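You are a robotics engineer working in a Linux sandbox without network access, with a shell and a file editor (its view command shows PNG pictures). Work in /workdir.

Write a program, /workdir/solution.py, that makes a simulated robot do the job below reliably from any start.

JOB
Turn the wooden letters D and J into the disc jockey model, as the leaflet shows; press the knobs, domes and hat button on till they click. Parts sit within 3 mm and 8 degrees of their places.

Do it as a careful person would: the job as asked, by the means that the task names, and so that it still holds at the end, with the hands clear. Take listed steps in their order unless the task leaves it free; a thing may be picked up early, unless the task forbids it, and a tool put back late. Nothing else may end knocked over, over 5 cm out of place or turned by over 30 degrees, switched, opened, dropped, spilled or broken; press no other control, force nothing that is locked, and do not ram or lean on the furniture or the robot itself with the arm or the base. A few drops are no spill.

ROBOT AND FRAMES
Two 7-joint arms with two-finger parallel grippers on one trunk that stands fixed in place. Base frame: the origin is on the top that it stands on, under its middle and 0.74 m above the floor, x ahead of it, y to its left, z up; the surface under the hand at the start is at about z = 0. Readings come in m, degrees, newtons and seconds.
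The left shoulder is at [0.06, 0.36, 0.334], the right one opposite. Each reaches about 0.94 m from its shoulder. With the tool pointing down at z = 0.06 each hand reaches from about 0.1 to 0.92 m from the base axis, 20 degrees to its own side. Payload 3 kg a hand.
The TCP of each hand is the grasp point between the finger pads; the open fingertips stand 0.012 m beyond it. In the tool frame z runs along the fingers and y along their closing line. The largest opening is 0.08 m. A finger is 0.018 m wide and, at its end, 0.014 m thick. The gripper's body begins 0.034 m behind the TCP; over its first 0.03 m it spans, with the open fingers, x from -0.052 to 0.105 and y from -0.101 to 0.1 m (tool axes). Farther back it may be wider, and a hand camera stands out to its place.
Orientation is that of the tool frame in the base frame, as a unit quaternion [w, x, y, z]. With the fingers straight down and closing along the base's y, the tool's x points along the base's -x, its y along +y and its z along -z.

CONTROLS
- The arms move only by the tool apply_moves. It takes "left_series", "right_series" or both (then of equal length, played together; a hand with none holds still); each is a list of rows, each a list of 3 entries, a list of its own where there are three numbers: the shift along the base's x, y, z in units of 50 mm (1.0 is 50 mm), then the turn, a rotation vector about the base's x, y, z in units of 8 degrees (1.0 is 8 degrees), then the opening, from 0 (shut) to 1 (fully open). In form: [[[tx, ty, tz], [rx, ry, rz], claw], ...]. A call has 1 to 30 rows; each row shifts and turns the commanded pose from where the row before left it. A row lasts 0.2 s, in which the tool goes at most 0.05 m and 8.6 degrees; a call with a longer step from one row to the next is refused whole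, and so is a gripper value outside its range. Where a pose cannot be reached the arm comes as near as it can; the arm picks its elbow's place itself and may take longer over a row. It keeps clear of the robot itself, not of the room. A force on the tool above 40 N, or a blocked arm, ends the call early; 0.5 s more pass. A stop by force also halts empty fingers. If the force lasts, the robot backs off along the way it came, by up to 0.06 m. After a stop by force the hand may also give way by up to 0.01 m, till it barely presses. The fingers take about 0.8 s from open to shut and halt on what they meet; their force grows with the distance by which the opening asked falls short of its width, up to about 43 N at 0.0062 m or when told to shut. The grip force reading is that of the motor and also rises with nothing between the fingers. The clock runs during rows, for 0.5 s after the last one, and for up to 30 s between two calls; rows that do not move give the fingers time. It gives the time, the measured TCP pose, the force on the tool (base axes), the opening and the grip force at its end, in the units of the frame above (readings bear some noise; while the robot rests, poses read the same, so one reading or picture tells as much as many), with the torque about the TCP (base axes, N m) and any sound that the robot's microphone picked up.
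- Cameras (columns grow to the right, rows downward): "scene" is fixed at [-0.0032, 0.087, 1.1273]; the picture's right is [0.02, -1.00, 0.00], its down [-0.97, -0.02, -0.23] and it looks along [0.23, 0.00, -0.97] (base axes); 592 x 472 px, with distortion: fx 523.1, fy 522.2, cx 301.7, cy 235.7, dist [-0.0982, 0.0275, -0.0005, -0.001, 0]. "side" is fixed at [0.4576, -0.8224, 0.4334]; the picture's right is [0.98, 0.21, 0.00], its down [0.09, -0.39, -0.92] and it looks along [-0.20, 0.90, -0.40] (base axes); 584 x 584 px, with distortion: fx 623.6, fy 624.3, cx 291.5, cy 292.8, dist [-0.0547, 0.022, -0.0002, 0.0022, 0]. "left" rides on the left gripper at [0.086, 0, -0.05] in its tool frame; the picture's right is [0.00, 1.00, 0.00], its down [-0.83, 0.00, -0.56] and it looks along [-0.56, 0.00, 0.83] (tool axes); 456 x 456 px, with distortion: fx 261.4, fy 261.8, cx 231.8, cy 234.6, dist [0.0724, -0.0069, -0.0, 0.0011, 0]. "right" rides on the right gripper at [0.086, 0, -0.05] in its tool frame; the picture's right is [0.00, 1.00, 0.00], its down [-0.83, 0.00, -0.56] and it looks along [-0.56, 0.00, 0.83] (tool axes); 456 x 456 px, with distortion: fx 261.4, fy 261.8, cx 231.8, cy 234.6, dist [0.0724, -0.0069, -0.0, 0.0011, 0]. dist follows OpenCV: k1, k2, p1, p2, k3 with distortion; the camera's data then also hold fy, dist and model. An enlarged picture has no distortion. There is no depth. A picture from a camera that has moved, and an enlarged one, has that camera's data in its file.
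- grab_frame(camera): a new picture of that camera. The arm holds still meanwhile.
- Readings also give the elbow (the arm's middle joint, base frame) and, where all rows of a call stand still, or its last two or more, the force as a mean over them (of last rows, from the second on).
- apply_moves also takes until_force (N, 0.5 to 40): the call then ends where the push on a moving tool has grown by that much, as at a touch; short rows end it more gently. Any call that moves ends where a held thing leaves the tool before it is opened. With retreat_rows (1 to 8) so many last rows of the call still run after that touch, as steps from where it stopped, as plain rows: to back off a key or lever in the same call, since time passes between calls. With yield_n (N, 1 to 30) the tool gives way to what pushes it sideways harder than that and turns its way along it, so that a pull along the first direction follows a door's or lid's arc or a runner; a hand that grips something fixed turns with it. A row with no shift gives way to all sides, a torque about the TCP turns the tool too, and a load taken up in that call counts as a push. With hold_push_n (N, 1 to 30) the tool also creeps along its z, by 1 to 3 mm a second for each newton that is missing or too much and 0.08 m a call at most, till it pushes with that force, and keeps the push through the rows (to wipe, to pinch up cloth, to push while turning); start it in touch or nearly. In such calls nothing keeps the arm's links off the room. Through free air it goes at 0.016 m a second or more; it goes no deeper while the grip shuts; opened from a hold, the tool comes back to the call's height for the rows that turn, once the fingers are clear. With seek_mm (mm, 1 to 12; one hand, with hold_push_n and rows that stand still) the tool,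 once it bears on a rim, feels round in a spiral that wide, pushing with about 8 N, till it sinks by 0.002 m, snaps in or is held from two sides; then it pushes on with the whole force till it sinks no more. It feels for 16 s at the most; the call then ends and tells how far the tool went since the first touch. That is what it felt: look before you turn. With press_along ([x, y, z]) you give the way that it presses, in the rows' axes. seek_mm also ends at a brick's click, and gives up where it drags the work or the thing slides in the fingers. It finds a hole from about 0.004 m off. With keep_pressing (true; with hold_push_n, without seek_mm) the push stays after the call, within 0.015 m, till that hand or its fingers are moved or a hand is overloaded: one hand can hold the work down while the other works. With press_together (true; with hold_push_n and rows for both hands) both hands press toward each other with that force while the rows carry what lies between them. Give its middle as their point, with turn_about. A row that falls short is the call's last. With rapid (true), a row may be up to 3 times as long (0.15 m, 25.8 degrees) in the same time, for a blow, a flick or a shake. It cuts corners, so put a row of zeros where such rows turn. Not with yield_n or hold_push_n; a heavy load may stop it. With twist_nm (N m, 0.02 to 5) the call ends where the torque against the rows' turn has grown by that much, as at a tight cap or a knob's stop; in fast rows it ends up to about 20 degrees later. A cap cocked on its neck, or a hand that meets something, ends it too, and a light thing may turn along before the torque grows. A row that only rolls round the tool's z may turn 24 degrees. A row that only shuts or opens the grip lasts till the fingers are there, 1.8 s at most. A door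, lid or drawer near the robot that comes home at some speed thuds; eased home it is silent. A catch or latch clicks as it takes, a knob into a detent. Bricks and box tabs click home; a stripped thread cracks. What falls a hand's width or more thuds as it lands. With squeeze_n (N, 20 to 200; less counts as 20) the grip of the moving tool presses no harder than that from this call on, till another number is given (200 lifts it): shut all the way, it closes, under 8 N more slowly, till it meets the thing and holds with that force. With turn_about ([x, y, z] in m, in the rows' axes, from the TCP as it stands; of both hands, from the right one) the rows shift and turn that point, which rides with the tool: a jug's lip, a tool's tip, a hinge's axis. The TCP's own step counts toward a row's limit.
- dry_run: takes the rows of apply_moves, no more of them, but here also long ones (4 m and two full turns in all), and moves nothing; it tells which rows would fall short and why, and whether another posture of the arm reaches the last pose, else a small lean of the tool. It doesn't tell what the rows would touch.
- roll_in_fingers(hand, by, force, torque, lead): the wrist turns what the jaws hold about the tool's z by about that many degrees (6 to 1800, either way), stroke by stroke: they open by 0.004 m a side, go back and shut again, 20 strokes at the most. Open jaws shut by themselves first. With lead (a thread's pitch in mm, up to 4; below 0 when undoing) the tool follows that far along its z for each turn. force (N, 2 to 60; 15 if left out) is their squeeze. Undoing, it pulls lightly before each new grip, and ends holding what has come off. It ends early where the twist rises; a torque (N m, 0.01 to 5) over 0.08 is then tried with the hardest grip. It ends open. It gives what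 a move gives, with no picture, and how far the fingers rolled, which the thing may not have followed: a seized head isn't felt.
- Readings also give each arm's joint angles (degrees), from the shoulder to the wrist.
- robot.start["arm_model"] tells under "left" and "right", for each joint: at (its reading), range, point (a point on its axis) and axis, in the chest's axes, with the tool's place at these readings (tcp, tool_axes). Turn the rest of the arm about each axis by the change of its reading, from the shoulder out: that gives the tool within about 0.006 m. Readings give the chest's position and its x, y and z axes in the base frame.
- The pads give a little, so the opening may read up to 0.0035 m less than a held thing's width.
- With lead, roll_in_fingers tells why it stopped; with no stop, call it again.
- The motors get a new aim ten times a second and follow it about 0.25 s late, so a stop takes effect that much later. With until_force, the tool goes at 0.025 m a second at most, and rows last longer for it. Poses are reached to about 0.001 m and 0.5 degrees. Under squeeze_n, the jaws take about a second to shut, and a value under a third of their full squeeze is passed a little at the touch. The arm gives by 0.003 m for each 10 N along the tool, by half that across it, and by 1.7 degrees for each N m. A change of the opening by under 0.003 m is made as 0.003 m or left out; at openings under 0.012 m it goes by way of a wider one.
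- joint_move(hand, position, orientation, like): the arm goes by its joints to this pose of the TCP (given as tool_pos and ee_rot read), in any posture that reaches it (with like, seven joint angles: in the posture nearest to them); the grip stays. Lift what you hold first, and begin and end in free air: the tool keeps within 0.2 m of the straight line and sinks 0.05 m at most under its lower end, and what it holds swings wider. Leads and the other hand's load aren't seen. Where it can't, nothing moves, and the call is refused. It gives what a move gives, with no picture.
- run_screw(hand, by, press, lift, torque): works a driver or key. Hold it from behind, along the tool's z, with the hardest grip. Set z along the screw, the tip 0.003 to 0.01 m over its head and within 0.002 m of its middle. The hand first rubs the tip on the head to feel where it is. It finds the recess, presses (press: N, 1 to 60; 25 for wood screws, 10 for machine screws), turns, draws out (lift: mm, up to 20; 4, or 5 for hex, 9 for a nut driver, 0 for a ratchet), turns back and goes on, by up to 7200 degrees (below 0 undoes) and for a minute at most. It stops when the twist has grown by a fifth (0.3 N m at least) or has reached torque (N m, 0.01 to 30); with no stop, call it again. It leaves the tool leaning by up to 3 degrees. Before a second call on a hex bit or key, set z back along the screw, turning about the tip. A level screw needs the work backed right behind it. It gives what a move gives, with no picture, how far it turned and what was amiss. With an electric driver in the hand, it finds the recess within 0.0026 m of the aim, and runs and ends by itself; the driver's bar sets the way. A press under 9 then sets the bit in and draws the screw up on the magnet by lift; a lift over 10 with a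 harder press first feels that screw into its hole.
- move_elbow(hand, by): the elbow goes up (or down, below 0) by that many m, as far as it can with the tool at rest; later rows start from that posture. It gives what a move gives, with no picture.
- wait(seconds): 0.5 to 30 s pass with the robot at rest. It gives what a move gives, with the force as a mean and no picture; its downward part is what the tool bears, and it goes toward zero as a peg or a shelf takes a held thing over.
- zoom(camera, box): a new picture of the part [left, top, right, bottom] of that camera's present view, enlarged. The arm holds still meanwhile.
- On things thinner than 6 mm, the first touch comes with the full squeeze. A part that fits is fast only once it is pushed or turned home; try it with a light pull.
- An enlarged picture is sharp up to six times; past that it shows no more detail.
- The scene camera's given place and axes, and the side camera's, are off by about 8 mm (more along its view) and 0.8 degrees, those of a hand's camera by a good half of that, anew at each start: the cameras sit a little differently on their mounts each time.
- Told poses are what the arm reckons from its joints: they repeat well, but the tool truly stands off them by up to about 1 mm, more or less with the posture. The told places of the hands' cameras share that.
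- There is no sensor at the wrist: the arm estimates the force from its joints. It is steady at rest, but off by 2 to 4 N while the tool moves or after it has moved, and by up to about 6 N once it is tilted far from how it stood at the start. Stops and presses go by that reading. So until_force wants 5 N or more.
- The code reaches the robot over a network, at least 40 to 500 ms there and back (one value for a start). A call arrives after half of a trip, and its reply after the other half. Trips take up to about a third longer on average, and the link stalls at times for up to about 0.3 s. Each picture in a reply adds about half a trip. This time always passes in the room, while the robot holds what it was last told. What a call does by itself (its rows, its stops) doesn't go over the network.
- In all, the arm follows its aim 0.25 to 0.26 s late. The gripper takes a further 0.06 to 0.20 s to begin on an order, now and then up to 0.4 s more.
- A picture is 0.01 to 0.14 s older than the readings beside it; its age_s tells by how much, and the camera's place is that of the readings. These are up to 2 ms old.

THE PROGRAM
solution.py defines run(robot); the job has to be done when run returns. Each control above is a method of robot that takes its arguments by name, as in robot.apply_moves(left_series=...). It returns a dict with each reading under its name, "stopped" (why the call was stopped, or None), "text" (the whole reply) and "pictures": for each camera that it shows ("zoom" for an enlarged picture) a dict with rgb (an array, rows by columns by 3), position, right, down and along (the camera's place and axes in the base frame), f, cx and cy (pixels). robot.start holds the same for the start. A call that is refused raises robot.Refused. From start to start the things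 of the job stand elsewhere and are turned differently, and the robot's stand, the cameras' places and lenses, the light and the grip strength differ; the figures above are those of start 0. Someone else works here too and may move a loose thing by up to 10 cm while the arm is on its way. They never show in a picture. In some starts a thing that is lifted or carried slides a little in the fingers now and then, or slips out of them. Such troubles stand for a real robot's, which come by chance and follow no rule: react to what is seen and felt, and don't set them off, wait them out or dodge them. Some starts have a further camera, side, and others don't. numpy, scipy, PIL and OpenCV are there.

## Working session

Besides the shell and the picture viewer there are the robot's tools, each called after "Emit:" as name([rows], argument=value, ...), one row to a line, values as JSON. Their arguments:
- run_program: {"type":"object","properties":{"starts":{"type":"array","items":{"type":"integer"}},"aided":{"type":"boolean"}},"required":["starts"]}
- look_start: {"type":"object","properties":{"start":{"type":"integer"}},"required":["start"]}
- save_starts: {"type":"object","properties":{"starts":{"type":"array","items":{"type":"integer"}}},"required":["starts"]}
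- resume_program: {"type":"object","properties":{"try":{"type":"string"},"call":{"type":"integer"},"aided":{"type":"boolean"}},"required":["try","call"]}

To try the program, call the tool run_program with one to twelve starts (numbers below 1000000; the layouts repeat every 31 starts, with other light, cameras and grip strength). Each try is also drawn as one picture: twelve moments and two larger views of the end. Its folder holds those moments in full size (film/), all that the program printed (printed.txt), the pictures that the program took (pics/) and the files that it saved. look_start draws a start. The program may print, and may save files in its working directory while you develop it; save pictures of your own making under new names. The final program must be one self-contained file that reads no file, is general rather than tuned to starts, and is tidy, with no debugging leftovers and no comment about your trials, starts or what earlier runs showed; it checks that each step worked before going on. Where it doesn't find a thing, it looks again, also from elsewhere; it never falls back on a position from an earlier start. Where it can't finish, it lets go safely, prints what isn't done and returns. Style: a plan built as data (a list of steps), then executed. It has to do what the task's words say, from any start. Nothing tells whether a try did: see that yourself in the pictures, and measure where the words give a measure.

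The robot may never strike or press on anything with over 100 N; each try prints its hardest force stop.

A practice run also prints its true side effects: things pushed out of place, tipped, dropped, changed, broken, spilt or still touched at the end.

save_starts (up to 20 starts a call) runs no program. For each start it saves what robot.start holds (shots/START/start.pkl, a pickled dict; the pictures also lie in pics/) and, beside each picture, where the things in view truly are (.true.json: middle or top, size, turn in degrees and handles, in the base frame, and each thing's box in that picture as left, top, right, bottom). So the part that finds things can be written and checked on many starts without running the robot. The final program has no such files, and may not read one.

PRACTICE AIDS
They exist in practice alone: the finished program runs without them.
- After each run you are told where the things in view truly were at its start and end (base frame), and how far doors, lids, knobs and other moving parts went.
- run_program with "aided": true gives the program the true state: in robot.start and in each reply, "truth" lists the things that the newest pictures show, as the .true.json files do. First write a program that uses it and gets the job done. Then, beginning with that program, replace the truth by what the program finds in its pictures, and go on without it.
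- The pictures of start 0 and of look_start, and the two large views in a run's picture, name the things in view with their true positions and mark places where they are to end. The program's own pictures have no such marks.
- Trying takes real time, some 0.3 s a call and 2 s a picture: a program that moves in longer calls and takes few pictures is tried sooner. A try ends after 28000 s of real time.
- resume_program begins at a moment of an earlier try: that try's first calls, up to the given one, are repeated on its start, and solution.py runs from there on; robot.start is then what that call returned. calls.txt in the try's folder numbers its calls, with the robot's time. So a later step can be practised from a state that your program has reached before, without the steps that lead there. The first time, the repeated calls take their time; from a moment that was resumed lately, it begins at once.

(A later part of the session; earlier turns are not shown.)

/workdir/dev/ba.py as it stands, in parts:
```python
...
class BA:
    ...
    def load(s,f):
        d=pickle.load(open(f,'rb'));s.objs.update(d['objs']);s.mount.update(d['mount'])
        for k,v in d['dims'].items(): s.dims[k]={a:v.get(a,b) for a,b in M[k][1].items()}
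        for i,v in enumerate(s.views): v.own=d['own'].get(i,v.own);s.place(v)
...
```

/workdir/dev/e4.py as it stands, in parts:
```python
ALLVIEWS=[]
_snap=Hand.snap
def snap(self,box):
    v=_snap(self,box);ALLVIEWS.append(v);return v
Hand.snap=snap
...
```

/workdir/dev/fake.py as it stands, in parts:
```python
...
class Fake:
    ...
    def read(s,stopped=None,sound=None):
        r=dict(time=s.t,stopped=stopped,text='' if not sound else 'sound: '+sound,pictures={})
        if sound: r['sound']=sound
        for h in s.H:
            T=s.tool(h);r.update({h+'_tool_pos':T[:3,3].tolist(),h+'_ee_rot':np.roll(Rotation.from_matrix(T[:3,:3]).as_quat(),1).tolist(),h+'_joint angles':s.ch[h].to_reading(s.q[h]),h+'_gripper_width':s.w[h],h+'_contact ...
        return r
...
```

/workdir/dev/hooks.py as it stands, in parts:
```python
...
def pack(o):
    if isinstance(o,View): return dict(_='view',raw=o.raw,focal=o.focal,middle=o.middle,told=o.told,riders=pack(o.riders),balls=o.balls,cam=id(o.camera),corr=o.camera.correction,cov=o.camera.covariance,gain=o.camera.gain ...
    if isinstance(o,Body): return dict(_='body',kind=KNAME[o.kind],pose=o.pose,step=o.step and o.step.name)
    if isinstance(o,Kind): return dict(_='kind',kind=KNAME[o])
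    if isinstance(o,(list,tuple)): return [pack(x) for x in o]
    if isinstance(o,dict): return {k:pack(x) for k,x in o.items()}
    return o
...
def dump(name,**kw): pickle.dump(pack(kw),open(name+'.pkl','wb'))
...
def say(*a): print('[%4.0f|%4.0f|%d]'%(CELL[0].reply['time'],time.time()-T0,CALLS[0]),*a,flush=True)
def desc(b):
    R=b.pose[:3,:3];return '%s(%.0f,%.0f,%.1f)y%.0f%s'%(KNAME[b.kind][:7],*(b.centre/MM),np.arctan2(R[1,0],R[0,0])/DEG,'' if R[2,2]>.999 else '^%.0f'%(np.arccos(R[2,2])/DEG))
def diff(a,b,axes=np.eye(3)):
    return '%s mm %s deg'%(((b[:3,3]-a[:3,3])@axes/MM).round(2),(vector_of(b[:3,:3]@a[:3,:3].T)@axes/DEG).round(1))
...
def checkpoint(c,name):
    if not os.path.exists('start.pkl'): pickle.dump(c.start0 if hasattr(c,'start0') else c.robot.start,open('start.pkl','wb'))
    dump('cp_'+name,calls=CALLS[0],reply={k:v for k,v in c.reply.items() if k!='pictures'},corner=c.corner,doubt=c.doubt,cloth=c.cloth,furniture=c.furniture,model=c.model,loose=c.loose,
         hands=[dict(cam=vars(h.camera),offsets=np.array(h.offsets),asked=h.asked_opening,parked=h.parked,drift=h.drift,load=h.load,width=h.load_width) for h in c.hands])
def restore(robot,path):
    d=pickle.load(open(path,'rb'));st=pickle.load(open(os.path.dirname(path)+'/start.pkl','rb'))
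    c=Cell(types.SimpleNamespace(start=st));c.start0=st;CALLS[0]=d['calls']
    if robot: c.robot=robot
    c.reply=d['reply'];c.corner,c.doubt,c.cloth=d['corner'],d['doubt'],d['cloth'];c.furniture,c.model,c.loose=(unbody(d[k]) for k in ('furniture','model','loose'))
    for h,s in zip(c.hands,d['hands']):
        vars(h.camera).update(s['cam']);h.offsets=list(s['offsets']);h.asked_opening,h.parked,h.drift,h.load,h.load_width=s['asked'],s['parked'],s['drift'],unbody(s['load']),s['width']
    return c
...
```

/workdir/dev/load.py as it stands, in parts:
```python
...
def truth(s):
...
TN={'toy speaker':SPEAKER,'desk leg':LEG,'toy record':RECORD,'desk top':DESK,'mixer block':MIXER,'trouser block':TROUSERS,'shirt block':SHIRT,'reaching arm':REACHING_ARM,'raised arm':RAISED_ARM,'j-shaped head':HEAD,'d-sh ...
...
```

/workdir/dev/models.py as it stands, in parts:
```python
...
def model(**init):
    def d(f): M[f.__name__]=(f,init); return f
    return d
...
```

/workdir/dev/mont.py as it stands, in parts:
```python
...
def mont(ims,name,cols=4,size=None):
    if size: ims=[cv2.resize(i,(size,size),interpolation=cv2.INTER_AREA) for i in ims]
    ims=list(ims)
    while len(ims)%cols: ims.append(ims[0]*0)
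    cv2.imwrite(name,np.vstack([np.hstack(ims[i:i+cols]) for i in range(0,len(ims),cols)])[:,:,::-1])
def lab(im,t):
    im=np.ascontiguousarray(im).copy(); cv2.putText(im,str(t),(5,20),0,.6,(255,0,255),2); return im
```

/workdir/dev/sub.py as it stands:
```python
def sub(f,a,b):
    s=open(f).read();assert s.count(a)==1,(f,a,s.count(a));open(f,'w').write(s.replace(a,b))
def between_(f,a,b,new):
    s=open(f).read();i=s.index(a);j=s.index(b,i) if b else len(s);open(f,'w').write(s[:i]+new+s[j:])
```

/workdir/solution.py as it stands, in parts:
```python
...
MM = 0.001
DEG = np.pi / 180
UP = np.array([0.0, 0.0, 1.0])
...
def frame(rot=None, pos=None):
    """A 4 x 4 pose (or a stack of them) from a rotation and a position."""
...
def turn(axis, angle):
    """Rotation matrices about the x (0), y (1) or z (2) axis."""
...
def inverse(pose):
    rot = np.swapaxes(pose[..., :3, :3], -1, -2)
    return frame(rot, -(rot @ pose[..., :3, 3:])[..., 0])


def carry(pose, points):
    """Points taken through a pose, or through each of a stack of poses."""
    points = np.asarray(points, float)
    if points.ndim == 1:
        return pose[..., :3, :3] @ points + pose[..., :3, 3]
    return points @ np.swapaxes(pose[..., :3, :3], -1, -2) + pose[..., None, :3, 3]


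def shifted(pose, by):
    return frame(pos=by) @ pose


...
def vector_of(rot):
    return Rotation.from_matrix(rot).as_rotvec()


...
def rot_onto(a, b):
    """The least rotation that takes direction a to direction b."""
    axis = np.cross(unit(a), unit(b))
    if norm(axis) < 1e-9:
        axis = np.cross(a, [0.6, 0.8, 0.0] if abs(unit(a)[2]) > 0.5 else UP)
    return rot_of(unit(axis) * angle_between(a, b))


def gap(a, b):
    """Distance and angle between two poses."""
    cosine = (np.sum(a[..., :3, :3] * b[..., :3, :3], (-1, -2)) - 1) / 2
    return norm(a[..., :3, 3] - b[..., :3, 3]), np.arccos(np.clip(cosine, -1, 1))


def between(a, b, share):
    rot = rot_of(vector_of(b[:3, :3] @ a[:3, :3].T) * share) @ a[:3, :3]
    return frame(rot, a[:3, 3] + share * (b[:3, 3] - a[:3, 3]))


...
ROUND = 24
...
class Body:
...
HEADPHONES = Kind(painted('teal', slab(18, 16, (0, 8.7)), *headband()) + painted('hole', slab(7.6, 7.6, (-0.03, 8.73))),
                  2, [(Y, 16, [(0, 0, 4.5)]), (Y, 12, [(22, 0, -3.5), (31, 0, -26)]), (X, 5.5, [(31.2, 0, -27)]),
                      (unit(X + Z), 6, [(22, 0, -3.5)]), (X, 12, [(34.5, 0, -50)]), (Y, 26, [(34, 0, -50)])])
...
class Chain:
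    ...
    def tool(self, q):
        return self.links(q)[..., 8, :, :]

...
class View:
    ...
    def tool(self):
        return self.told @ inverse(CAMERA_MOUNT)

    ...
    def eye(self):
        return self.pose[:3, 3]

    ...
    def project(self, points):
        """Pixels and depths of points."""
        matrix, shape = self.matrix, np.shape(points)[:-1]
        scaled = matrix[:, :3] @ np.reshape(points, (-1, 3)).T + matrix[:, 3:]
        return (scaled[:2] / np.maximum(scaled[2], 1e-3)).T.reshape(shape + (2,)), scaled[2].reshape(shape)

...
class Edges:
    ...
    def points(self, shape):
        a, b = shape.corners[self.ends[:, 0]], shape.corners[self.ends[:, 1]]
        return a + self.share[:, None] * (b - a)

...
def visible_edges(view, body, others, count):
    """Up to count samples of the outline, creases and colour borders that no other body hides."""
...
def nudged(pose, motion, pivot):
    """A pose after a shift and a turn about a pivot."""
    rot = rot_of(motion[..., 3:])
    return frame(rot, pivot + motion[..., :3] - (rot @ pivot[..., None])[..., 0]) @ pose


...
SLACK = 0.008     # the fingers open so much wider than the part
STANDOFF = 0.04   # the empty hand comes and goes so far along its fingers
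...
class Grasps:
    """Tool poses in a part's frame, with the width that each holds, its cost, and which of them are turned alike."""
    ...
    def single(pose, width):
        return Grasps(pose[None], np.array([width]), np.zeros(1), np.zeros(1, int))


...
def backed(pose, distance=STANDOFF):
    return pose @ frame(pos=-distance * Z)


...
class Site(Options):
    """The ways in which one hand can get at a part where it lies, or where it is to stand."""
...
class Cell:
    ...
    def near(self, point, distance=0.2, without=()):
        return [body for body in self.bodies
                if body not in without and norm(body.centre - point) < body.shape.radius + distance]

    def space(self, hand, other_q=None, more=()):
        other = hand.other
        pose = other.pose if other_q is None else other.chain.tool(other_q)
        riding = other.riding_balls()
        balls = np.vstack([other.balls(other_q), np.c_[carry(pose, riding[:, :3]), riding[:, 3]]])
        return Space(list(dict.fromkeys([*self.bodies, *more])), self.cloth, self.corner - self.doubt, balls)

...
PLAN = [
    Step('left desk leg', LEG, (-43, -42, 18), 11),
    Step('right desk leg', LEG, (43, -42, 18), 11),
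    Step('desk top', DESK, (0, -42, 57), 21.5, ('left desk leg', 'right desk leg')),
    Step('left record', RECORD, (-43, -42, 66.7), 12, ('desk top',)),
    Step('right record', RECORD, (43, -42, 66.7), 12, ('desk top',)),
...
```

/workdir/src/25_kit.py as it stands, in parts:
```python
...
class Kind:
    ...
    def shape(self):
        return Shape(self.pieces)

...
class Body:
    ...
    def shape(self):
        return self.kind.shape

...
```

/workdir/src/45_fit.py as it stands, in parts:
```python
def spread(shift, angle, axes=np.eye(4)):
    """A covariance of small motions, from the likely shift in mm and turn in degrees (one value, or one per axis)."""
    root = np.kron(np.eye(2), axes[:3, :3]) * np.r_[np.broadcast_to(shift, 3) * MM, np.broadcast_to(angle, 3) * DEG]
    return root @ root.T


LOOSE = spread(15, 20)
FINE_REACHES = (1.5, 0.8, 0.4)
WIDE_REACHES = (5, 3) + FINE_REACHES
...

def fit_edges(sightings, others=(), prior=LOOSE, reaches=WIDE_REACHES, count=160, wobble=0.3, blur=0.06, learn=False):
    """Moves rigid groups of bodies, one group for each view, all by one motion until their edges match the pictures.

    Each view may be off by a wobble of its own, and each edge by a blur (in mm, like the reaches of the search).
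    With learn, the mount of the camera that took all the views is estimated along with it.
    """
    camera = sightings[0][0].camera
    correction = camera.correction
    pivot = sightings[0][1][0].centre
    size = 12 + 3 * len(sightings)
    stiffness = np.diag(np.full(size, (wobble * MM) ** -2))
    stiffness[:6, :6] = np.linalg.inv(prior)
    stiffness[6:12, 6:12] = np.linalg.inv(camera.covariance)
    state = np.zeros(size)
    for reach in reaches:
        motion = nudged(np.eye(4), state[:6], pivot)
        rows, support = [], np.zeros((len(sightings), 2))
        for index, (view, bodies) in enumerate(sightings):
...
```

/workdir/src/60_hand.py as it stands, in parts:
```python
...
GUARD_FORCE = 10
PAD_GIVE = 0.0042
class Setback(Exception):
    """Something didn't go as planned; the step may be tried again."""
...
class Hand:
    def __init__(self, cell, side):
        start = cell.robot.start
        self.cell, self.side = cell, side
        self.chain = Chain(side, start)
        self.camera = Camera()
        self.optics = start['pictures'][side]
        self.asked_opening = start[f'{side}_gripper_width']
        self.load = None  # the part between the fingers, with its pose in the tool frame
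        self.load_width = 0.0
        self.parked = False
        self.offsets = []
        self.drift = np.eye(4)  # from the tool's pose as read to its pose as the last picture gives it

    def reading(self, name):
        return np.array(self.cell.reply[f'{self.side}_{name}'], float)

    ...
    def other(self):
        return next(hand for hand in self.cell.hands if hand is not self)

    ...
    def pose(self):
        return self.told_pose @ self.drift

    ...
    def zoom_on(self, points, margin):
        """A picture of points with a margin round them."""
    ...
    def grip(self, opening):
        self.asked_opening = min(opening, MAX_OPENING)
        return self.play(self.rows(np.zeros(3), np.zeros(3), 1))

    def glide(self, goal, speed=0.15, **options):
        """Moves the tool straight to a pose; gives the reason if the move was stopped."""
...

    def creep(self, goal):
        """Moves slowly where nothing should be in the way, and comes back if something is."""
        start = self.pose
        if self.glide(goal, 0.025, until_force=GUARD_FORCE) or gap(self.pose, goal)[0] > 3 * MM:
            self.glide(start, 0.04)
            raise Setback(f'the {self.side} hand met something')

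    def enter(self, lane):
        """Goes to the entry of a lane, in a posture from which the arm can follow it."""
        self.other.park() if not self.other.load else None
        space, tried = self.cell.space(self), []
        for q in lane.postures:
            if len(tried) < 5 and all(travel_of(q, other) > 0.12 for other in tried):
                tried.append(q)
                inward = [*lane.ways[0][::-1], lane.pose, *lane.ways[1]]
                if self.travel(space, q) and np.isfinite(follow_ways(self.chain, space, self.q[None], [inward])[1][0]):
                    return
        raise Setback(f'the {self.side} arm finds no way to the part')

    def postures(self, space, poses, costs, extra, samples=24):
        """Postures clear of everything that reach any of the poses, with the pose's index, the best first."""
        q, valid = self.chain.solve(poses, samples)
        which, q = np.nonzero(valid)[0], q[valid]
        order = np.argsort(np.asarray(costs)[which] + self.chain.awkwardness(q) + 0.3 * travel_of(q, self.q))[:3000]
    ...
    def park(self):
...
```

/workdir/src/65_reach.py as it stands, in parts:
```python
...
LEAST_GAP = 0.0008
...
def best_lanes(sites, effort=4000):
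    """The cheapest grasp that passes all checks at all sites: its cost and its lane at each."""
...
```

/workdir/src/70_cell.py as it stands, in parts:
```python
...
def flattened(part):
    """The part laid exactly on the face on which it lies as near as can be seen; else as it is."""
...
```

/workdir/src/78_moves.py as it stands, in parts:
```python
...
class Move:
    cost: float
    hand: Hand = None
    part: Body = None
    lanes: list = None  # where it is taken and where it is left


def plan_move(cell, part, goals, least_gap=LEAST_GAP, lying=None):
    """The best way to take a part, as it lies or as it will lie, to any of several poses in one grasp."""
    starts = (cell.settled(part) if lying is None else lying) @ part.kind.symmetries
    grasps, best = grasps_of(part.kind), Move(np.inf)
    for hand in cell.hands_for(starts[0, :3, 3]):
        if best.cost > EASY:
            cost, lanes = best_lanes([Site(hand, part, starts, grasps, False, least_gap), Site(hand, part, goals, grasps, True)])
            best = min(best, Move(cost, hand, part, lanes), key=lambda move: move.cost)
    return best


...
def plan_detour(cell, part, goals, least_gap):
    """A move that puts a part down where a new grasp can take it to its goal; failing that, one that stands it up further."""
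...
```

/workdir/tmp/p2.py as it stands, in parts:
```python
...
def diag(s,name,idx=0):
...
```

View /workdir/start0/pics/000_scene.png

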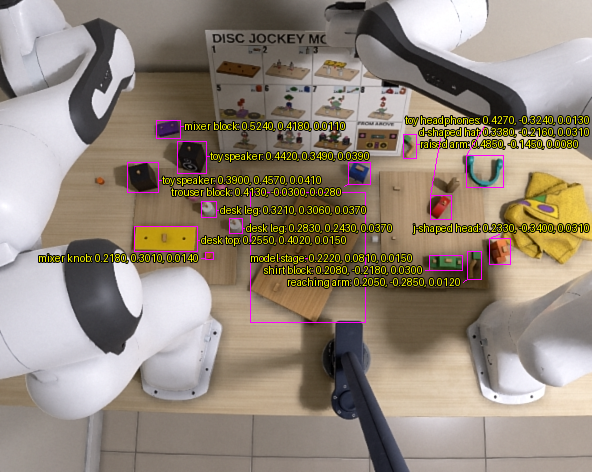

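```bash
cd /workdir && cat > dev/build.sh <<'EOF'
#!/bin/bash
# usage: build.sh [extra dev files]  -> /workdir/solution.py ; with no files: the final program (lines ending in #D stripped)
cd /workdir
if [ $# = 0 ]; then cat src/[1-9]*.py | grep -v '#D$' > solution.py; else cat src/[1-9]*.py "$@" > solution.py; fi
python -c "compile(open('/workdir/solution.py').read(),'s','exec')" && wc -l solution.py
EOF
cat > /tmp/ed.py <<'EOF'
from sub import *
sub('src/45_fit.py',"""def fit_edges(sightings, others=(), prior=LOOSE, reaches=WIDE_REACHES, count=160, wobble=0.3, blur=0.06, learn=False):""",
"""def fit_edges(sightings, others=(), prior=LOOSE, reaches=WIDE_REACHES, count=160, wobble=0.3, blur=0.06, learn=False,
              pivot=None):""")
sub('src/45_fit.py',"""    pivot = sightings[0][1][0].centre
""","""    pivot = sightings[0][1][0].centre if pivot is None else pivot
""")
sub('src/60_hand.py',"""        self.parked = False
        self.offsets = []""","""        self.parked = False
        self.trail = []   # the poses by which the hand gets back into free air, the last one first
        self.offsets = []""")
between_('src/60_hand.py',"    def creep(self, goal):","        space, tried = self.cell.space(self), []\n        for q in lane.postures",'''    def creep(self, goal):
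        """Moves slowly along a lane, where nothing should be in the way."""
        self.trail.append(self.pose)
        if self.glide(goal, 0.025, until_force=GUARD_FORCE) or gap(self.pose, goal)[0] > 3 * MM:
            raise Setback(f'the {self.side} hand met something')

    def back_out(self):
        """Follows the trail into free air, gently at first."""
        stops = 0
        while self.trail and stops < 4:
            goal = self.trail[-1]
            distance = gap(self.pose, goal)[0]
            if distance > 15 * MM and (stops or len(self.trail) > 1):
                self.glide(between(self.pose, goal, 6 * MM / distance), 0.015)
            if self.glide(goal, 0.06 / (1 + stops)):
                stops += 1
            else:
                self.trail.pop()

    def enter(self, lane):
        """Goes to the entry of a lane, in a posture from which the arm can follow it."""
        self.other.park()
''')
sub('src/78_moves.py',"""    lanes: list = None  # where it is taken and where it is left
""","""    lanes: list = None  # where it is taken and where it is left
    goals: np.ndarray = None
""")
sub('src/78_moves.py',"Move(cost, hand, part, lanes)","Move(cost, hand, part, lanes, goals)")
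EOF
PYTHONPATH=dev python /tmp/ed.py
cat > src/80_work.py <<'EOF'


# ----------------------------------------------------------------------------
# Taking a part, and leaving it
# ----------------------------------------------------------------------------

TOUCH_FORCE = 8
CLICK_FORCE = 33
OVERTRAVEL = 0.003


class Watch:
    """Follows a group of bodies through the pictures of one approach."""

    def __init__(self, hand, bodies, others, prior, pivot):
        self.hand, self.bodies, self.others, self.prior, self.pivot = hand, bodies, others, prior, pivot
        self.views, self.motion = [], np.eye(4)

    def add(self, view):
        self.views.append(view)
        bodies = [body.moved(self.motion) for body in self.bodies]
        fit = fit_edges([(view, bodies) for view in self.views], self.others, self.prior,
                        WIDE_REACHES if len(self.views) < 3 else WIDE_REACHES[1:], 300, pivot=carry(self.motion, self.pivot))
        self.motion = fit.motion @ self.motion
        say('   watch', diff(frame(pos=self.pivot), self.motion @ frame(pos=self.pivot)), 'share %.2f last %.2f of %.0f' % (fit.share, fit.last_share, fit.support[-1, 1]), 'sd', (np.sqrt(np.diag(fit.covariance))[:3] / MM).round(2))  #D
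        keep(view, [body.moved(self.motion) for body in self.bodies], self.others)  #D
        return fit


def without_spin(part, motion):
    """The part after a motion, but not spun about its axis if it is round."""
    moved = part.moved(motion)
    if part.kind.turns == ROUND:
        moved.pose[:3, :3] = rot_onto(part.pose[:3, 2], moved.pose[:3, 2]) @ part.pose[:3, :3]
    return moved


def see_load(hand, view, expected):
    """Finds how the part sits in the fingers: about as expected, or where it has slid to."""
    part, options = expected.moved(view.tool), []
    for shift, angle, reaches in (((0.6, 0.3, 0.6), (1, 2.5, 1), (2.5,) + FINE_REACHES),
                                  ((5, 0.4, 5), (2, 15, 2), (9, 6) + WIDE_REACHES)):
        fit = fit_edges([(view, [part])], (), spread(shift, angle, view.tool), reaches, 300, 0.05, pivot=view.tool[:3, 3])
        options.append(fit)
    firm, slid = options
    fit = slid if slid.share > firm.share + 0.12 else firm
    hand.load = without_spin(part, fit.motion).moved(inverse(view.tool))
    say('   load', diff(expected.pose, hand.load.pose), 'firm %.2f slid %.2f of %.0f' % (firm.share, slid.share, fit.support[0, 1]), 'alt', diff(expected.pose, inverse(view.tool) @ slid.motion @ part.pose))  #D
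    keep(view, [hand.load.moved(view.tool)], [])  #D
    view.riders.append(hand.load.moved(view.tool))
    return fit


def take(cell, move):
    """Picks up a part and lifts it into free air."""
    hand, lane = move.hand, move.lanes[0]
    say('take', desc(move.part), hand.side, 'cost %.2f' % move.cost, 'w %.0f' % (lane.width / MM), 'lean %.0f/%.0f' % tuple(np.arccos(-l.pose[2, 2]) / DEG for l in move.lanes))  #D
    hand.grip(lane.width + SLACK)
    hand.enter(lane)
    watch = Watch(hand, [lane.part], cell.near(lane.part.centre, without=[move.part]), spread((4, 4, 1.5), (2, 2, 6)),
                  lane.part.centre)
    part = lane.part
    for distance in (STANDOFF, 0, None):
        fit = watch.add(hand.zoom_on(part.cloud, 0.012))
        part = flattened(without_spin(lane.part, watch.motion))
        if distance is not None:
            hand.creep(backed(part.pose @ lane.grasp, distance))
    miss = inverse(hand.pose) @ part.pose @ lane.grasp
    say('   miss', diff(np.eye(4), miss))  #D
    hand.grip(0)
    say('   width %.1f force %.0f' % (hand.opening / MM, hand.reading('grip_force')), hand.reading('contact_force'))  #D
    if not -PAD_GIVE < hand.opening - lane.width < 2 * MM:
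        hand.grip(lane.width + SLACK)
        raise Setback('the fingers did not close on the part')
    kept = frame(turn(1, vector_of(miss[:3, :3])[1]), miss[:3, 3] * [1, 0, 1])
    hand.load, hand.load_width = Body(part.kind, kept @ inverse(lane.grasp)), lane.width
    hand.gripped = hand.load
    cell.loose.remove(move.part)
    hand.trail = [shifted(hand.pose, lane.ways[1][-1][:3, 3] - lane.pose[:3, 3])]
    hand.glide(shifted(hand.pose, 6 * MM * UP), 0.02)
    hand.back_out()
    see_load(hand, hand.zoom_on(hand.load.moved(hand.pose).cloud, 0.012), hand.gripped)


def lane_to(hand, goals, least_gap=LEAST_GAP):
    """The lane along which a hand can leave its load in one of some poses, or None."""
    site = Site(hand, hand.load, goals, Grasps.single(inverse(hand.load.pose), hand.load_width), True, least_gap)
    lanes = best_lanes([site])[1]
    return lanes and lanes[0]


def let_go(hand, lane):
    """Opens the fingers and draws them back; gives the part as it was left."""
    part, hand.load = hand.load.moved(hand.pose), None
    hand.grip(lane.width + SLACK)
    offset = hand.pose[:3, 3] - lane.pose[:3, 3]
    hand.trail = [frame(hand.pose[:3, :3], lane.ways[1][-1][:3, 3] + offset)]
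    hand.glide(backed(hand.pose), 0.03)
    return part


def footing(cell, step):
    """The stage and the parts on which a step's part stands, directly or not."""
    names = set(step.after)
    for earlier in PLAN[::-1]:
        if earlier.name in names:
            names.update(earlier.after)
    return [body for body in cell.model if body.step is None or body.step.name in names]


def level(motion, pivot):
    """A motion without its tilt about a pivot."""
    return nudged(np.eye(4), np.r_[carry(motion, pivot) - pivot, 0, 0, vector_of(motion[:3, :3])[2]], pivot)


def fit_on(cell, hand, step, lane):
    """Lines the load up with its peg, pushes it home and lets go."""
    hand.enter(lane)
    seat, under = lane.part.pose, footing(cell, step)
    watch = Watch(hand, under, [body for body in cell.near(seat[:3, 3]) if body not in under],
                  spread((3, 3, 1.5), (0.3, 0.3, 1.5)), seat[:3, 3])
    depth = step.depth * MM
    for height in (18 * MM, 5 * MM, 1 * MM):
        around = carry(seat, np.array([[0, 0, 0], [0, 0, depth]]))
        view = hand.zoom_on(np.vstack([hand.load.moved(hand.pose).cloud, around]), 0.02)
        see_load(hand, view, hand.gripped)
        watch.add(view)
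        seat = level(watch.motion, watch.pivot) @ lane.part.pose
        goal = seat @ inverse(hand.load.pose)
        if hand.pose[2, 3] > goal[2, 3] + depth + height:
            hand.creep(shifted(goal, (depth + height) * UP))
    say('   before push', diff(hand.pose, goal), hand.reading('contact_force'))  #D
    hand.trail.append(hand.pose)
    stopped = hand.glide(shifted(goal, -OVERTRAVEL * UP), 0.012, until_force=TOUCH_FORCE)
    say('   pushed', stopped, diff(hand.pose, goal), hand.reading('contact_force'), hand.reading('torque'), sounds(cell))  #D
    if step.clicks:
        stopped = hand.glide(shifted(goal, -0.012 * UP), 0.008, until_force=CLICK_FORCE)
        say('   pressed', stopped, diff(hand.pose, goal), hand.reading('contact_force'), sounds(cell))  #D
    if hand.pose[2, 3] > goal[2, 3] + 1.5 * MM:
        raise Setback(f'the {step.name} does not go home')
    let_go(hand, lane)
    motion = level(watch.motion, watch.pivot)
    motion[2, 3] = 0
    for body in cell.model:
        body.move(motion)
    cell.model.append(step.body(cell.model[0]))
    view = hand.zoom_on(cell.model[-1].cloud, 0.02)
    check = Watch(hand, cell.model[-1:], cell.model[:-1], spread(2, 4), cell.model[-1].centre)
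    check.add(view)
    hand.back_out()


def set_down(cell, hand, lane):
    """Puts the load down on a free spot."""
    hand.enter(lane)
    see_load(hand, hand.zoom_on(hand.load.moved(hand.pose).cloud, 0.012), hand.gripped)
    goal = lane.part.pose @ inverse(hand.load.pose)
    hand.creep(shifted(goal, 5 * MM * UP))
    stopped = hand.glide(shifted(goal, -OVERTRAVEL * UP), 0.01, until_force=5)
    say('   set down', stopped, diff(hand.pose, goal), hand.reading('contact_force'))  #D
    part = let_go(hand, lane)
    watch = Watch(hand, [part], cell.near(part.centre), spread((3, 3, 1.5), 5), part.centre)
    watch.add(hand.zoom_on(part.cloud, 0.012))
    cell.loose.append(part.moved(watch.motion))
    hand.back_out()


def carry_out(cell, step):
    for attempt in range(6):
        goals = step.body(cell.model[0]).pose @ step.kind.symmetries
        parts = [part for part in cell.loose if part.kind is step.kind]
        move = min((plan_move(cell, part, goals) for part in parts), key=lambda move: move.cost)
        if move.lanes:
            take(cell, move)
            fit_on(cell, move.hand, step, lane_to(move.hand, goals) or lane_to(move.hand, goals, -1 * MM))
            return True
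        move = min((plan_detour(cell, part, goals, LEAST_GAP) for part in parts), key=lambda move: move.cost)
        if not move.lanes:
            return False
        take(cell, move)
        set_down(cell, move.hand, lane_to(move.hand, move.lanes[1].part.pose[None]) or lane_to(move.hand, move.goals, -1 * MM))
EOF
cat >> dev/hooks.py <<'EOF'
KEPT=[0]
def keep(view,bodies,others):
    im=np.clip(view.rgb,0,255).astype('u1').copy()
    for b in bodies:
        e=visible_edges(view,b,[o for o in list(bodies)+list(others) if o is not b],300)
        for p in view.project(carry(b.pose,e.points(b.shape)))[0]: cv2.circle(im,tuple(np.round(p*8).astype(int)),7,(255,0,0) if b.kind is HEADPHONES else (0,255,255),-1,cv2.LINE_AA,3)
    os.makedirs('ov',exist_ok=True);KEPT[0]+=1
    cv2.imwrite('ov/%04d_%d.jpg'%(CALLS[0],KEPT[0]),im[...,::-1],[1,85])
    pickle.dump(pack(dict(view=view,bodies=list(bodies),others=list(others))),open('ov/%04d_%d.pkl'%(CALLS[0],KEPT[0]),'wb'))
def sounds(c): return {k:v for k,v in c.reply.items() if 'sound' in k or 'hear' in k}
EOF
cat > dev/e7.py <<'EOF'
def run(robot):
    import glob
    s=os.getcwd().split('start')[-1]
    c=restore(robot,'/workdir/runs/012_start%s/cp_stock.pkl'%s)
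    for i,step in enumerate(PLAN[:8]):
        say('==',step.name)
        ok=carry_out(c,step)
        checkpoint(c,'s%d'%i)
        if not ok: say('NO PLAN');break
    say(c.reply['text'])
EOF
sed -i 's/^ALLVIEWS=\[\]/ALLVIEWS=[];KEEPALL=[False]/; s/v=_snap(self,box);ALLVIEWS.append(v);return v/v=_snap(self,box);ALLVIEWS.append(v if KEEPALL[0] else None);return v/' dev/hooks.py
dev/build.sh dev/hooks.py dev/e7.py; cat dev/e6.py | head -20; cat runs/016_start10/calls.txt | tail -5
```

```text
2476 solution.py
def run(robot):
    r=robot.apply_moves(left_series=[[[0,0,0.145],[0,0,0],0.25]]*2);print(r['stopped']);print(r['text'][700:])
174 243.4 s wait
175 244.6 s apply_moves
176 245.7 s wait
177 245.9 s zoom
178 247.1 s apply_moves
```

Emit:
resume_program(try="012_start10", call=94)

```text
start 10: the program crashed; ended at 212 s after 43 calls; force stops 0; side effects: dj leg1 is still touched; picture: runs/017_start10/film.png
truly, at the start (base frame, m): model stage middle [0.341, 0.004, 0.015], turned 180.0 degrees; toy speaker middle [0.49, 0.378, 0.039], turned -156.0 degrees; desk leg middle [0.338, 0.495, 0.031], turned -90.0 degrees; toy record middle [0.235, 0.349, 0.011], turned 138.0 degrees; toy speaker middle [0.44, 0.225, 0.041], turned -90.0 degrees; desk leg middle [0.361, 0.372, 0.037], turned -27.0 degrees; toy record middle [0.431, 0.289, 0.011], turned 25.0 degrees; desk top middle [0.305, 0.352, 0.015], turned -90.0 degrees; mixer block middle [0.225, 0.487, 0.011], turned -170.0 degrees; trouser block middle [0.256, 0.134, 0.028], turned -8.0 degrees; shirt block middle [0.248, -0.24, 0.03], turned -94.0 degrees; reaching arm middle [0.27, -0.351, 0.012], turned 114.0 degrees; raised arm middle [0.3, -0.094, 0.018], turned 155.0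 degrees; j-shaped head middle [0.138, -0.113, 0.031], turned 58.0 degrees; d-shaped hat middle [0.339, -0.263, 0.031], turned 174.0 degrees; toy headphones middle [0.419, -0.188, 0.017], turned -32.0 degrees
truly, at the end (base frame, m): model stage middle [0.341, 0.004, 0.015], turned 180.0 degrees; toy speaker middle [0.49, 0.378, 0.039], turned -156.0 degrees; desk leg middle [0.384, 0.046, 0.049], turned -162.0 degrees; toy record middle [0.235, 0.349, 0.011], turned 138.0 degrees; toy speaker middle [0.44, 0.225, 0.041], turned -90.0 degrees; desk leg middle [0.298, 0.046, 0.058], turned -68.0 degrees; toy record middle [0.431, 0.289, 0.011], turned 25.0 degrees; desk top middle [0.305, 0.352, 0.015], turned -90.0 degrees; mixer block middle [0.225, 0.487, 0.011], turned -170.0 degrees; trouser block middle [0.256, 0.134, 0.028], turned -8.0 degrees; shirt block middle [0.248, -0.24, 0.03], turned -94.0 degrees; reaching arm middle [0.27, -0.351, 0.012], turned 114.0 degrees; raised arm middle [0.3, -0.094, 0.018], turned 155.0 degrees; j-shaped head middle [0.138, -0.113, 0.031], turned 58.0 degrees; d-shaped hat middle [0.339, -0.263, 0.031], turned 174.0 degrees; toy headphones middle [0.419, -0.188, 0.017], turned -32.0 degrees
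 0.08 w 24 lean 15/15
[ 191|  51|121]    watch [-0.16  0.27  0.93] mm [-0.1 -0.   0.9] deg share 0.98 last 0.98 of 143 sd [0.33 0.3  0.46]
[ 194|  53|123]    watch [-0.23  0.31  1.12] mm [-0.1 -0.1  1.6] deg share 0.98 last 0.98 of 146 sd [0.23 0.22 0.3 ]
[ 196|  56|125]    watch [-0.18  0.28  0.94] mm [-0.2 -0.1  2.3] deg share 0.96 last 0.92 of 149 sd [0.19 0.18 0.23]
[ 196|  56|125]    miss [-0.46  0.03  0.12] mm [-0.  -0.4 -0.2] deg
[ 198|  58|126]    width 23.0 force 26 [-0.6  0.9  2.6]
[ 201|  64|129]    load [-0.25  0.07  0.14] mm [-0.1 -0.3 -0. ] deg firm 0.92 slid 0.91 of 119 alt [-0.28  0.08  0.17] mm [-0.1 -0.3 -0. ] deg
[ 204|  67|131]    load [-0.38  0.15  0.6 ] mm [-0.3  1.3 -0.1] deg firm 0.90 slid 0.99 of 115 alt [-0.86  0.13  1.05] mm [-0.2  1.9 -0. ] deg
[ 204|  67|131]    watch [-0.02  0.12 -0.16] mm [ 0.1 -0.1 -0.1] deg share 0.90 last 0.90 of 375 sd [0.41 0.36 0.59]
[ 207|  72|133]    load [-0.42  0.11  0.65] mm [-0.2  1.4 -0. ] deg firm 0.89 slid 1.00 of 115 alt [-0.8   0.09  1.05] mm [-0.1  1.9 -0. ] deg
[ 207|  72|133]    watch [ 0.23  0.06 -0.05] mm [ 0.2 -0.  -0.2] deg share 0.90 last 0.89 of 116 sd [0.28 0.25 0.41]
[ 209|  75|135]    load [-0.33  0.12  0.55] mm [-0.2  1.3 -0. ] deg firm 0.90 slid 0.98 of 116 alt [-0.7   0.14  0.97] mm [-0.1  1.8 -0.2] deg
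[ 209|  75|135]    watch [0.26 0.05 0.16] mm [ 0.2 -0.  -0.2] deg share 0.86 last 0.71 of 74 sd [0.25 0.2  0.35]
[ 210|  76|136]    before push [  0.03   0.17 -11.99] mm [ 0.3  0.2 -0.1] deg [-0.8  2.5  2.5]
[ 212|  78|137]    pushed stopped in row 4 (left hand): the force on the tool changed by as much as was asked; the commanded pose now lies on the row's line, as far along as the tool got [  0.13  -0.03 -10.19] mm [-0.2  0.   0.4] deg [-1.6  2.3  1.7] [-0.25 -0.17 -0.06] {}
Traceback (most recent call last):
  File "solution.py", line 2473, in run
    ok=carry_out(c,step)
  File "solution.py", line 2406, in carry_out
    fit_on(cell, move.hand, step, lane_to(move.hand, goals) or lane_to(move.hand, goals, -1 * MM))
    ~~~~~~^^^^^^^^^^^^^^^^^^^^^^^^^^^^^^^^^^^^^^^^^^^^^^^^^^^^^^^^^^^^^^^^^^^^^^^^^^^^^^^^^^^^^^^^
  File "solution.py", line 2371, in fit_on
    raise Setback(f'the {step.name} does not go home')
<run_path>.Setback: the right desk leg does not go home
```

```bash
cd /workdir && cut -c1-260 runs/017_start10/printed.txt | head -30; ls runs/017_start10/ov; cat dev/mont.py
```

```text
[ 148|   0|94] == left desk leg
[ 148|   2|94] take LEG(338,495,31.0)y-31 left cost 0.05 w 24 lean 15/15
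[ 156|   9|97]    watch [-0.04  0.25  1.04] mm [-0.1  0.1  0.4] deg share 0.98 last 0.98 of 144 sd [0.33 0.3  0.46]
[ 159|  11|99]    watch [-0.17  0.18  1.16] mm [-0.1  0.1  0.4] deg share 0.97 last 0.97 of 145 sd [0.24 0.21 0.31]
[ 162|  14|101]    watch [-0.22  0.2   1.12] mm [-0.1  0.   0.2] deg share 0.95 last 0.91 of 152 sd [0.2  0.18 0.23]
[ 162|  14|101]    miss [ 0.39 -0.36  0.09] mm [-0.1 -0.   0.4] deg
[ 163|  15|102]    width 23.0 force 26 [-0.6  0.8  1.1]
[ 167|  21|105]    load [-0.3  -0.1   0.16] mm [ 0.2 -0.4  0. ] deg firm 0.93 slid 0.96 of 121 alt [-0.7  -0.12  0.87] mm [0.2 1.6 0. ] deg
[ 172|  29|108]    load [-0.22  0.05  0.42] mm [-0.1  1.2 -0. ] deg firm 0.89 slid 0.97 of 118 alt [-0.71  0.01  0.91] mm [-0.   1.7 -0. ] deg
[ 172|  29|108]    watch [-0.66 -0.69 -0.1 ] mm [ 0.2 -0.   0. ] deg share 0.94 last 0.94 of 304 sd [0.44 0.35 0.55]
[ 176|  34|110]    load [-0.46 -0.03  0.6 ] mm [0.1 1.2 0. ] deg firm 0.88 slid 0.98 of 115 alt [-0.83 -0.02  0.97] mm [0.1 1.6 0. ] deg
[ 176|  34|110]    watch [-0.73 -0.75 -0.07] mm [ 0.3 -0.   0.1] deg share 0.91 last 0.86 of 173 sd [0.3  0.24 0.35]
[ 178|  37|112]    load [-0.31 -0.02  0.58] mm [0.1 1.4 0. ] deg firm 0.93 slid 0.98 of 117 alt [-0.73 -0.02  1.  ] mm [0.  1.8 0. ] deg
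[ 178|  37|112]    watch [-0.64 -0.85 -0.01] mm [ 0.2 -0.   0.1] deg share 0.89 last 0.84 of 130 sd [0.25 0.2  0.28]
[ 179|  39|113]    before push [ -0.05  -0.37 -12.  ] mm [0.1 0.2 0.1] deg [-1.1  1.7  1.9]
[ 181|  42|114]    pushed stopped in row 7 (left hand): the force on the tool changed by as much as was asked; the commanded pose now lies on the row's line, as far along as the tool got [-0.35  0.53 -1.2 ] mm [-0.  -0.1  0.1] deg [-1.2  2.2  2.7] [-0.28 -0.1 
[ 186|  46|117]    watch [-0.26  0.45  1.91] mm [ 0.  -0.  -0.9] deg share 0.96 last 0.96 of 149 sd [0.32 0.35 0.44]
[ 187|  48|118] == right desk leg
[ 187|  48|118] take LEG(361,372,37.3)y180 left cost 0.08 w 24 lean 15/15
[ 191|  51|121]    watch [-0.16  0.27  0.93] mm [-0.1 -0.   0.9] deg share 0.98 last 0.98 of 143 sd [0.33 0.3  0.46]
[ 194|  53|123]    watch [-0.23  0.31  1.12] mm [-0.1 -0.1  1.6] deg share 0.98 last 0.98 of 146 sd [0.23 0.22 0.3 ]
[ 196|  56|125]    watch [-0.18  0.28  0.94] mm [-0.2 -0.1  2.3] deg share 0.96 last 0.92 of 149 sd [0.19 0.18 0.23]
[ 196|  56|125]    miss [-0.46  0.03  0.12] mm [-0.  -0.4 -0.2] deg
[ 198|  58|126]    width 23.0 force 26 [-0.6  0.9  2.6]
[ 201|  64|129]    load [-0.25  0.07  0.14] mm [-0.1 -0.3 -0. ] deg firm 0.92 slid 0.91 of 119 alt [-0.28  0.08  0.17] mm [-0.1 -0.3 -0. ] deg
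[ 204|  67|131]    load [-0.38  0.15  0.6 ] mm [-0.3  1.3 -0.1] deg firm 0.90 slid 0.99 of 115 alt [-0.86  0.13  1.05] mm [-0.2  1.9 -0. ] deg
[ 204|  67|131]    watch [-0.02  0.12 -0.16] mm [ 0.1 -0.1 -0.1] deg share 0.90 last 0.90 of 375 sd [0.41 0.36 0.59]
[ 207|  72|133]    load [-0.42  0.11  0.65] mm [-0.2  1.4 -0. ] deg firm 0.89 slid 1.00 of 115 alt [-0.8   0.09  1.05] mm [-0.1  1.9 -0. ] deg
[ 207|  72|133]    watch [ 0.23  0.06 -0.05] mm [ 0.2 -0.  -0.2] deg share 0.90 last 0.89 of 116 sd [0.28 0.25 0.41]
[ 209|  75|135]    load [-0.33  0.12  0.55] mm [-0.2  1.3 -0. ] deg firm 0.90 slid 0.98 of 116 alt [-0.7   0.14  0.97] mm [-0.1  1.8 -0.2] deg
0097_1.jpg
0097_1.pkl
0099_2.jpg
0099_2.pkl
0101_3.jpg
0101_3.pkl
0105_4.jpg
0105_4.pkl
0108_5.jpg
0108_5.pkl
0108_6.jpg
0108_6.pkl
0110_7.jpg
0110_7.pkl
0110_8.jpg
0110_8.pkl
0112_10.jpg
0112_10.pkl
0112_9.jpg
0112_9.pkl
0117_11.jpg
0117_11.pkl
0121_12.jpg
0121_12.pkl
0123_13.jpg
0123_13.pkl
0125_14.jpg
0125_14.pkl
0129_15.jpg
0129_15.pkl
0131_16.jpg
0131_16.pkl
0131_17.jpg
0131_17.pkl
0133_18.jpg
0133_18.pkl
0133_19.jpg
0133_19.pkl
0135_20.jpg
0135_20.pkl
0135_21.jpg
0135_21.pkl
import cv2,numpy as np,pickle
def mont(ims,name,cols=4,size=None):
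    if size: ims=[cv2.resize(i,(size,size),interpolation=cv2.INTER_AREA) for i in ims]
    ims=list(ims)
    while len(ims)%cols: ims.append(ims[0]*0)
    cv2.imwrite(name,np.vstack([np.hstack(ims[i:i+cols]) for i in range(0,len(ims),cols)])[:,:,::-1])
def lab(im,t):
    im=np.ascontiguousarray(im).copy(); cv2.putText(im,str(t),(5,20),0,.6,(255,0,255),2); return im
```

```bash
cd /workdir && cat > dev/ovm.py <<'EOF'
"""python dev/ovm.py run_dir first last [cols] [size] -> tmp/a.png"""
import sys,glob,os;sys.path.insert(0,'/workdir/dev')
from mont import *
d,a,b=sys.argv[1],int(sys.argv[2]),int(sys.argv[3]);cols=int(sys.argv[4]) if len(sys.argv)>4 else 4;size=int(sys.argv[5]) if len(sys.argv)>5 else 380
fs=sorted([f for f in glob.glob(f'/workdir/runs/{d}/ov/*.jpg') if a<=int(os.path.basename(f)[:4])<=b],key=lambda f:int(f.split('_')[-1][:-4]))
mont([lab(cv2.resize(cv2.imread(f)[...,::-1],(size,size),interpolation=cv2.INTER_AREA),os.path.basename(f)[:-4]) for f in fs],'/workdir/tmp/a.png',min(cols,len(fs)))
EOF
python dev/ovm.py 017_start10 117 135 4 420
```

```text
(no output)
```

View /workdir/tmp/a.png

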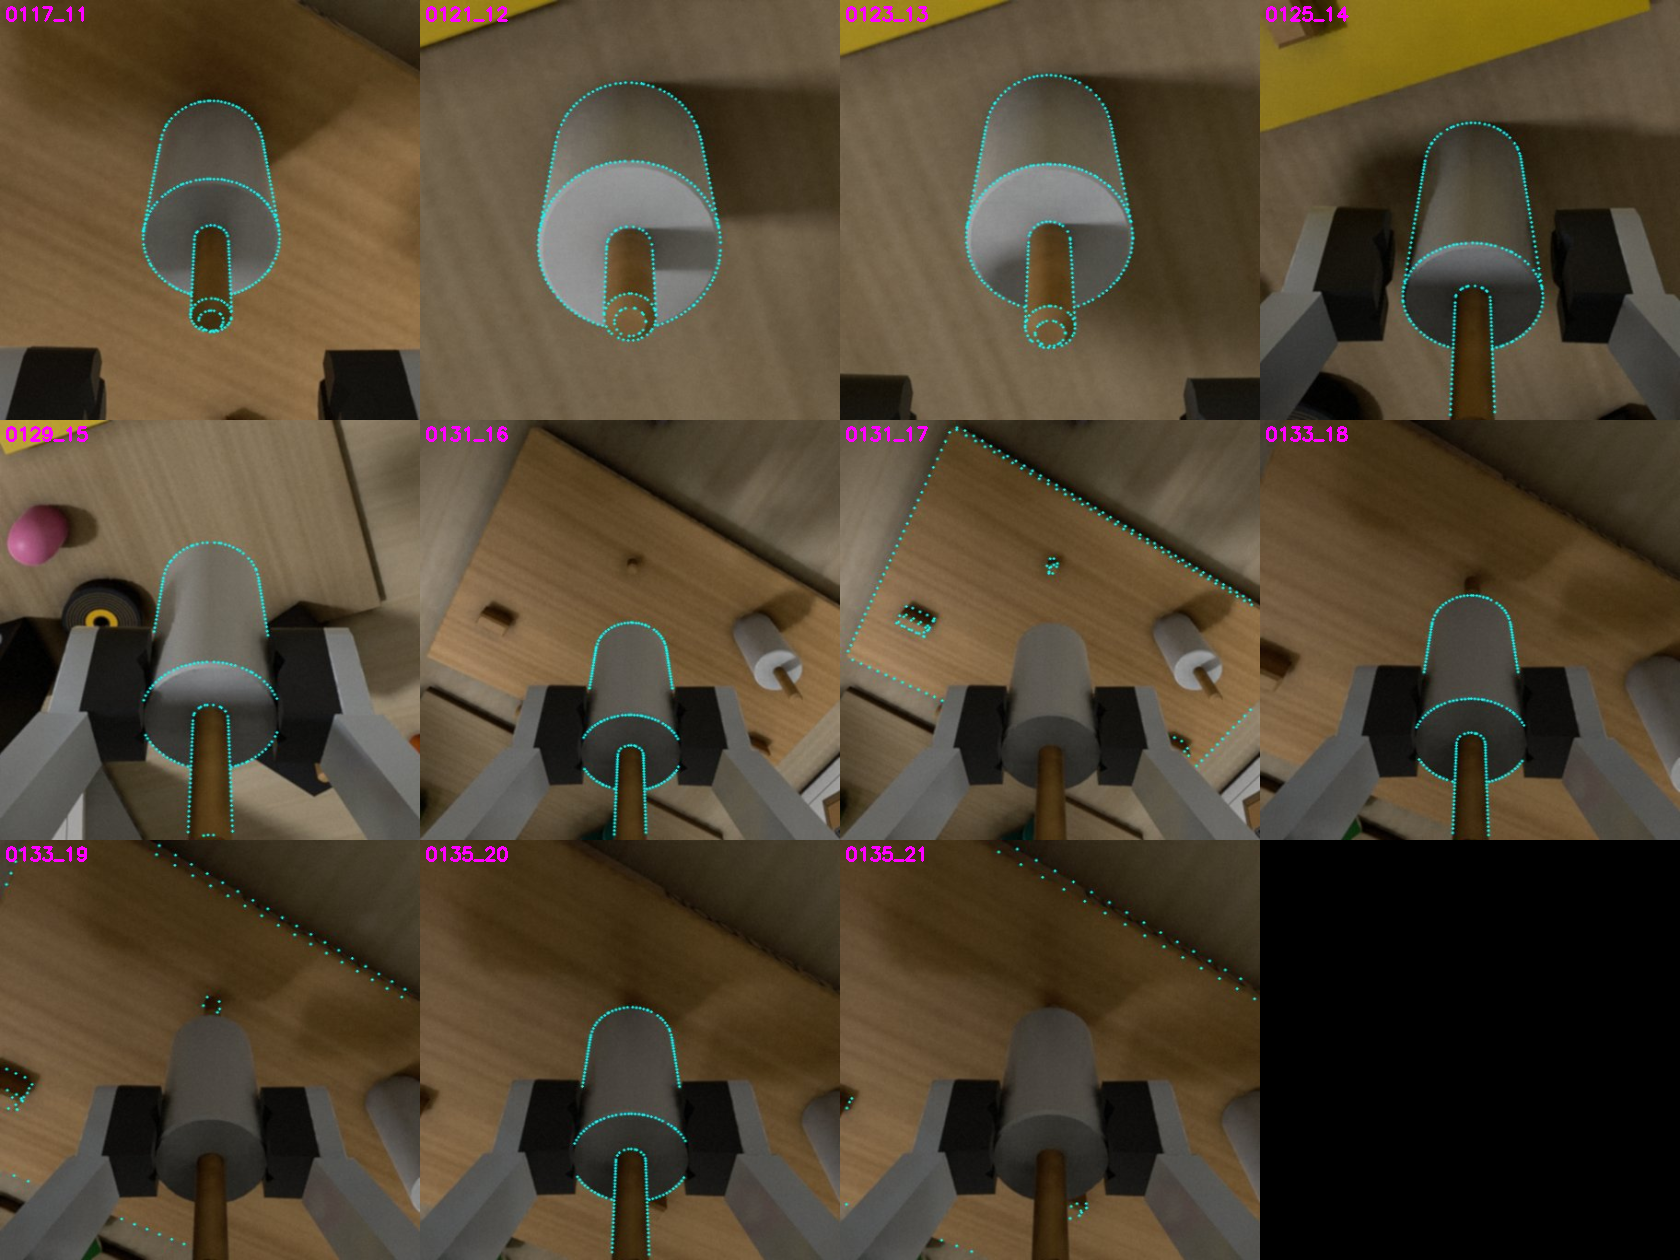

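```bash
cd /workdir && cat > /tmp/a.py <<'EOF'
import sys;sys.path.insert(0,'dev')
from load import *
S={}
for s in range(0,34):
    for n,L in truth(s).items():
        for t in L: S.setdefault(n,[]).append((np.array(t['size'])*1000).round(1).tolist()+[round(t['centre'][2]*1000,1)])
for n,L in S.items():
    u,c=np.unique(np.array(L),axis=0,return_counts=True)
    k=TN.get(n)
    print(n,[(u[i].tolist(),int(c[i])) for i in np.argsort(-c)[:3]], None if k is None else (np.ptp(k.shape.corners,axis=0)*1000).round(1))
print(truth(0)['desk leg'][0])
EOF
python /tmp/a.py; tail -3 runs/017_start10/calls.txt
```

```text
model stage [([250.0, 160.0, 29.0, 15.0], 34)] [250. 160.  29.]
toy speaker [([44.0, 40.0, 70.0, 35.0], 32), ([44.0, 40.0, 70.0, 41.0], 27), ([44.0, 40.0, 70.0, 39.0], 6)] [44.  40.1 70. ]
desk leg [([24.0, 24.0, 61.0, 37.0], 44), ([24.0, 24.0, 61.0, 31.0], 21), ([24.0, 24.0, 61.0, 12.0], 1)] [24.  24.  60.5]
toy record [([42.0, 42.0, 9.0, 5.0], 44), ([42.0, 42.0, 9.0, 11.0], 20), ([42.0, 42.0, 9.0, 9.0], 2)] [42.  42.   9.1]
desk top [([136.0, 54.0, 17.0, 15.0], 34)] [136.   54.   16.9]
mixer block [([28.0, 48.0, 21.0, 11.0], 26), ([28.0, 48.0, 21.0, 17.0], 7), ([28.0, 48.0, 21.0, 14.0], 1)] [28. 48. 21.]
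trouser block [([38.0, 24.0, 56.0, 28.0], 20), ([38.0, 24.0, 56.0, 34.0], 8), ([38.0, 24.0, 56.0, 12.0], 3)] [38.  24.1 56. ]
shirt block [([72.0, 24.0, 48.0, 30.0], 32), ([72.0, 24.0, 48.0, 12.0], 1), ([72.0, 24.0, 48.0, 24.0], 1)] [72. 24. 48.]
reaching arm [([31.0, 63.0, 14.0, 12.0], 29), ([31.0, 63.0, 14.0, 6.0], 3), ([31.0, 63.0, 14.0, 10.0], 2)] [29.1 62.9 13. ]
raised arm [([39.0, 18.0, 44.0, 8.0], 23), ([39.0, 18.0, 44.0, 25.0], 6), ([39.0, 18.0, 44.0, 19.0], 1)] [38.  18.  43.9]
j-shaped head [([46.0, 20.0, 61.0, 31.0], 19), ([46.0, 20.0, 61.0, 37.0], 14), ([46.0, 20.0, 61.0, 10.0], 1)] [46. 20. 61.]
d-shaped hat [([52.0, 20.0, 50.0, 31.0], 34)] [52. 20. 50.]
toy headphones [([81.0, 26.0, 72.0, 11.0], 6), ([81.0, 26.0, 72.0, 17.0], 6), ([81.0, 26.0, 72.0, 16.0], 3)] [81.  26.  71.7]
mixer knob [([14.0, 14.0, 15.0, 14.0], 4)] [14. 14. 15.]
{'name': 'desk leg', 'centre': [0.283, 0.243, 0.037], 'size': [0.024, 0.024, 0.061], 'yaw': 120.0, 'tilt': 0, 'foot_top_z': [0.006, 0.067], 'box': [229, 218, 242, 233]}
135 209.2 s zoom
136 210.2 s apply_moves
137 211.7 s apply_moves
```

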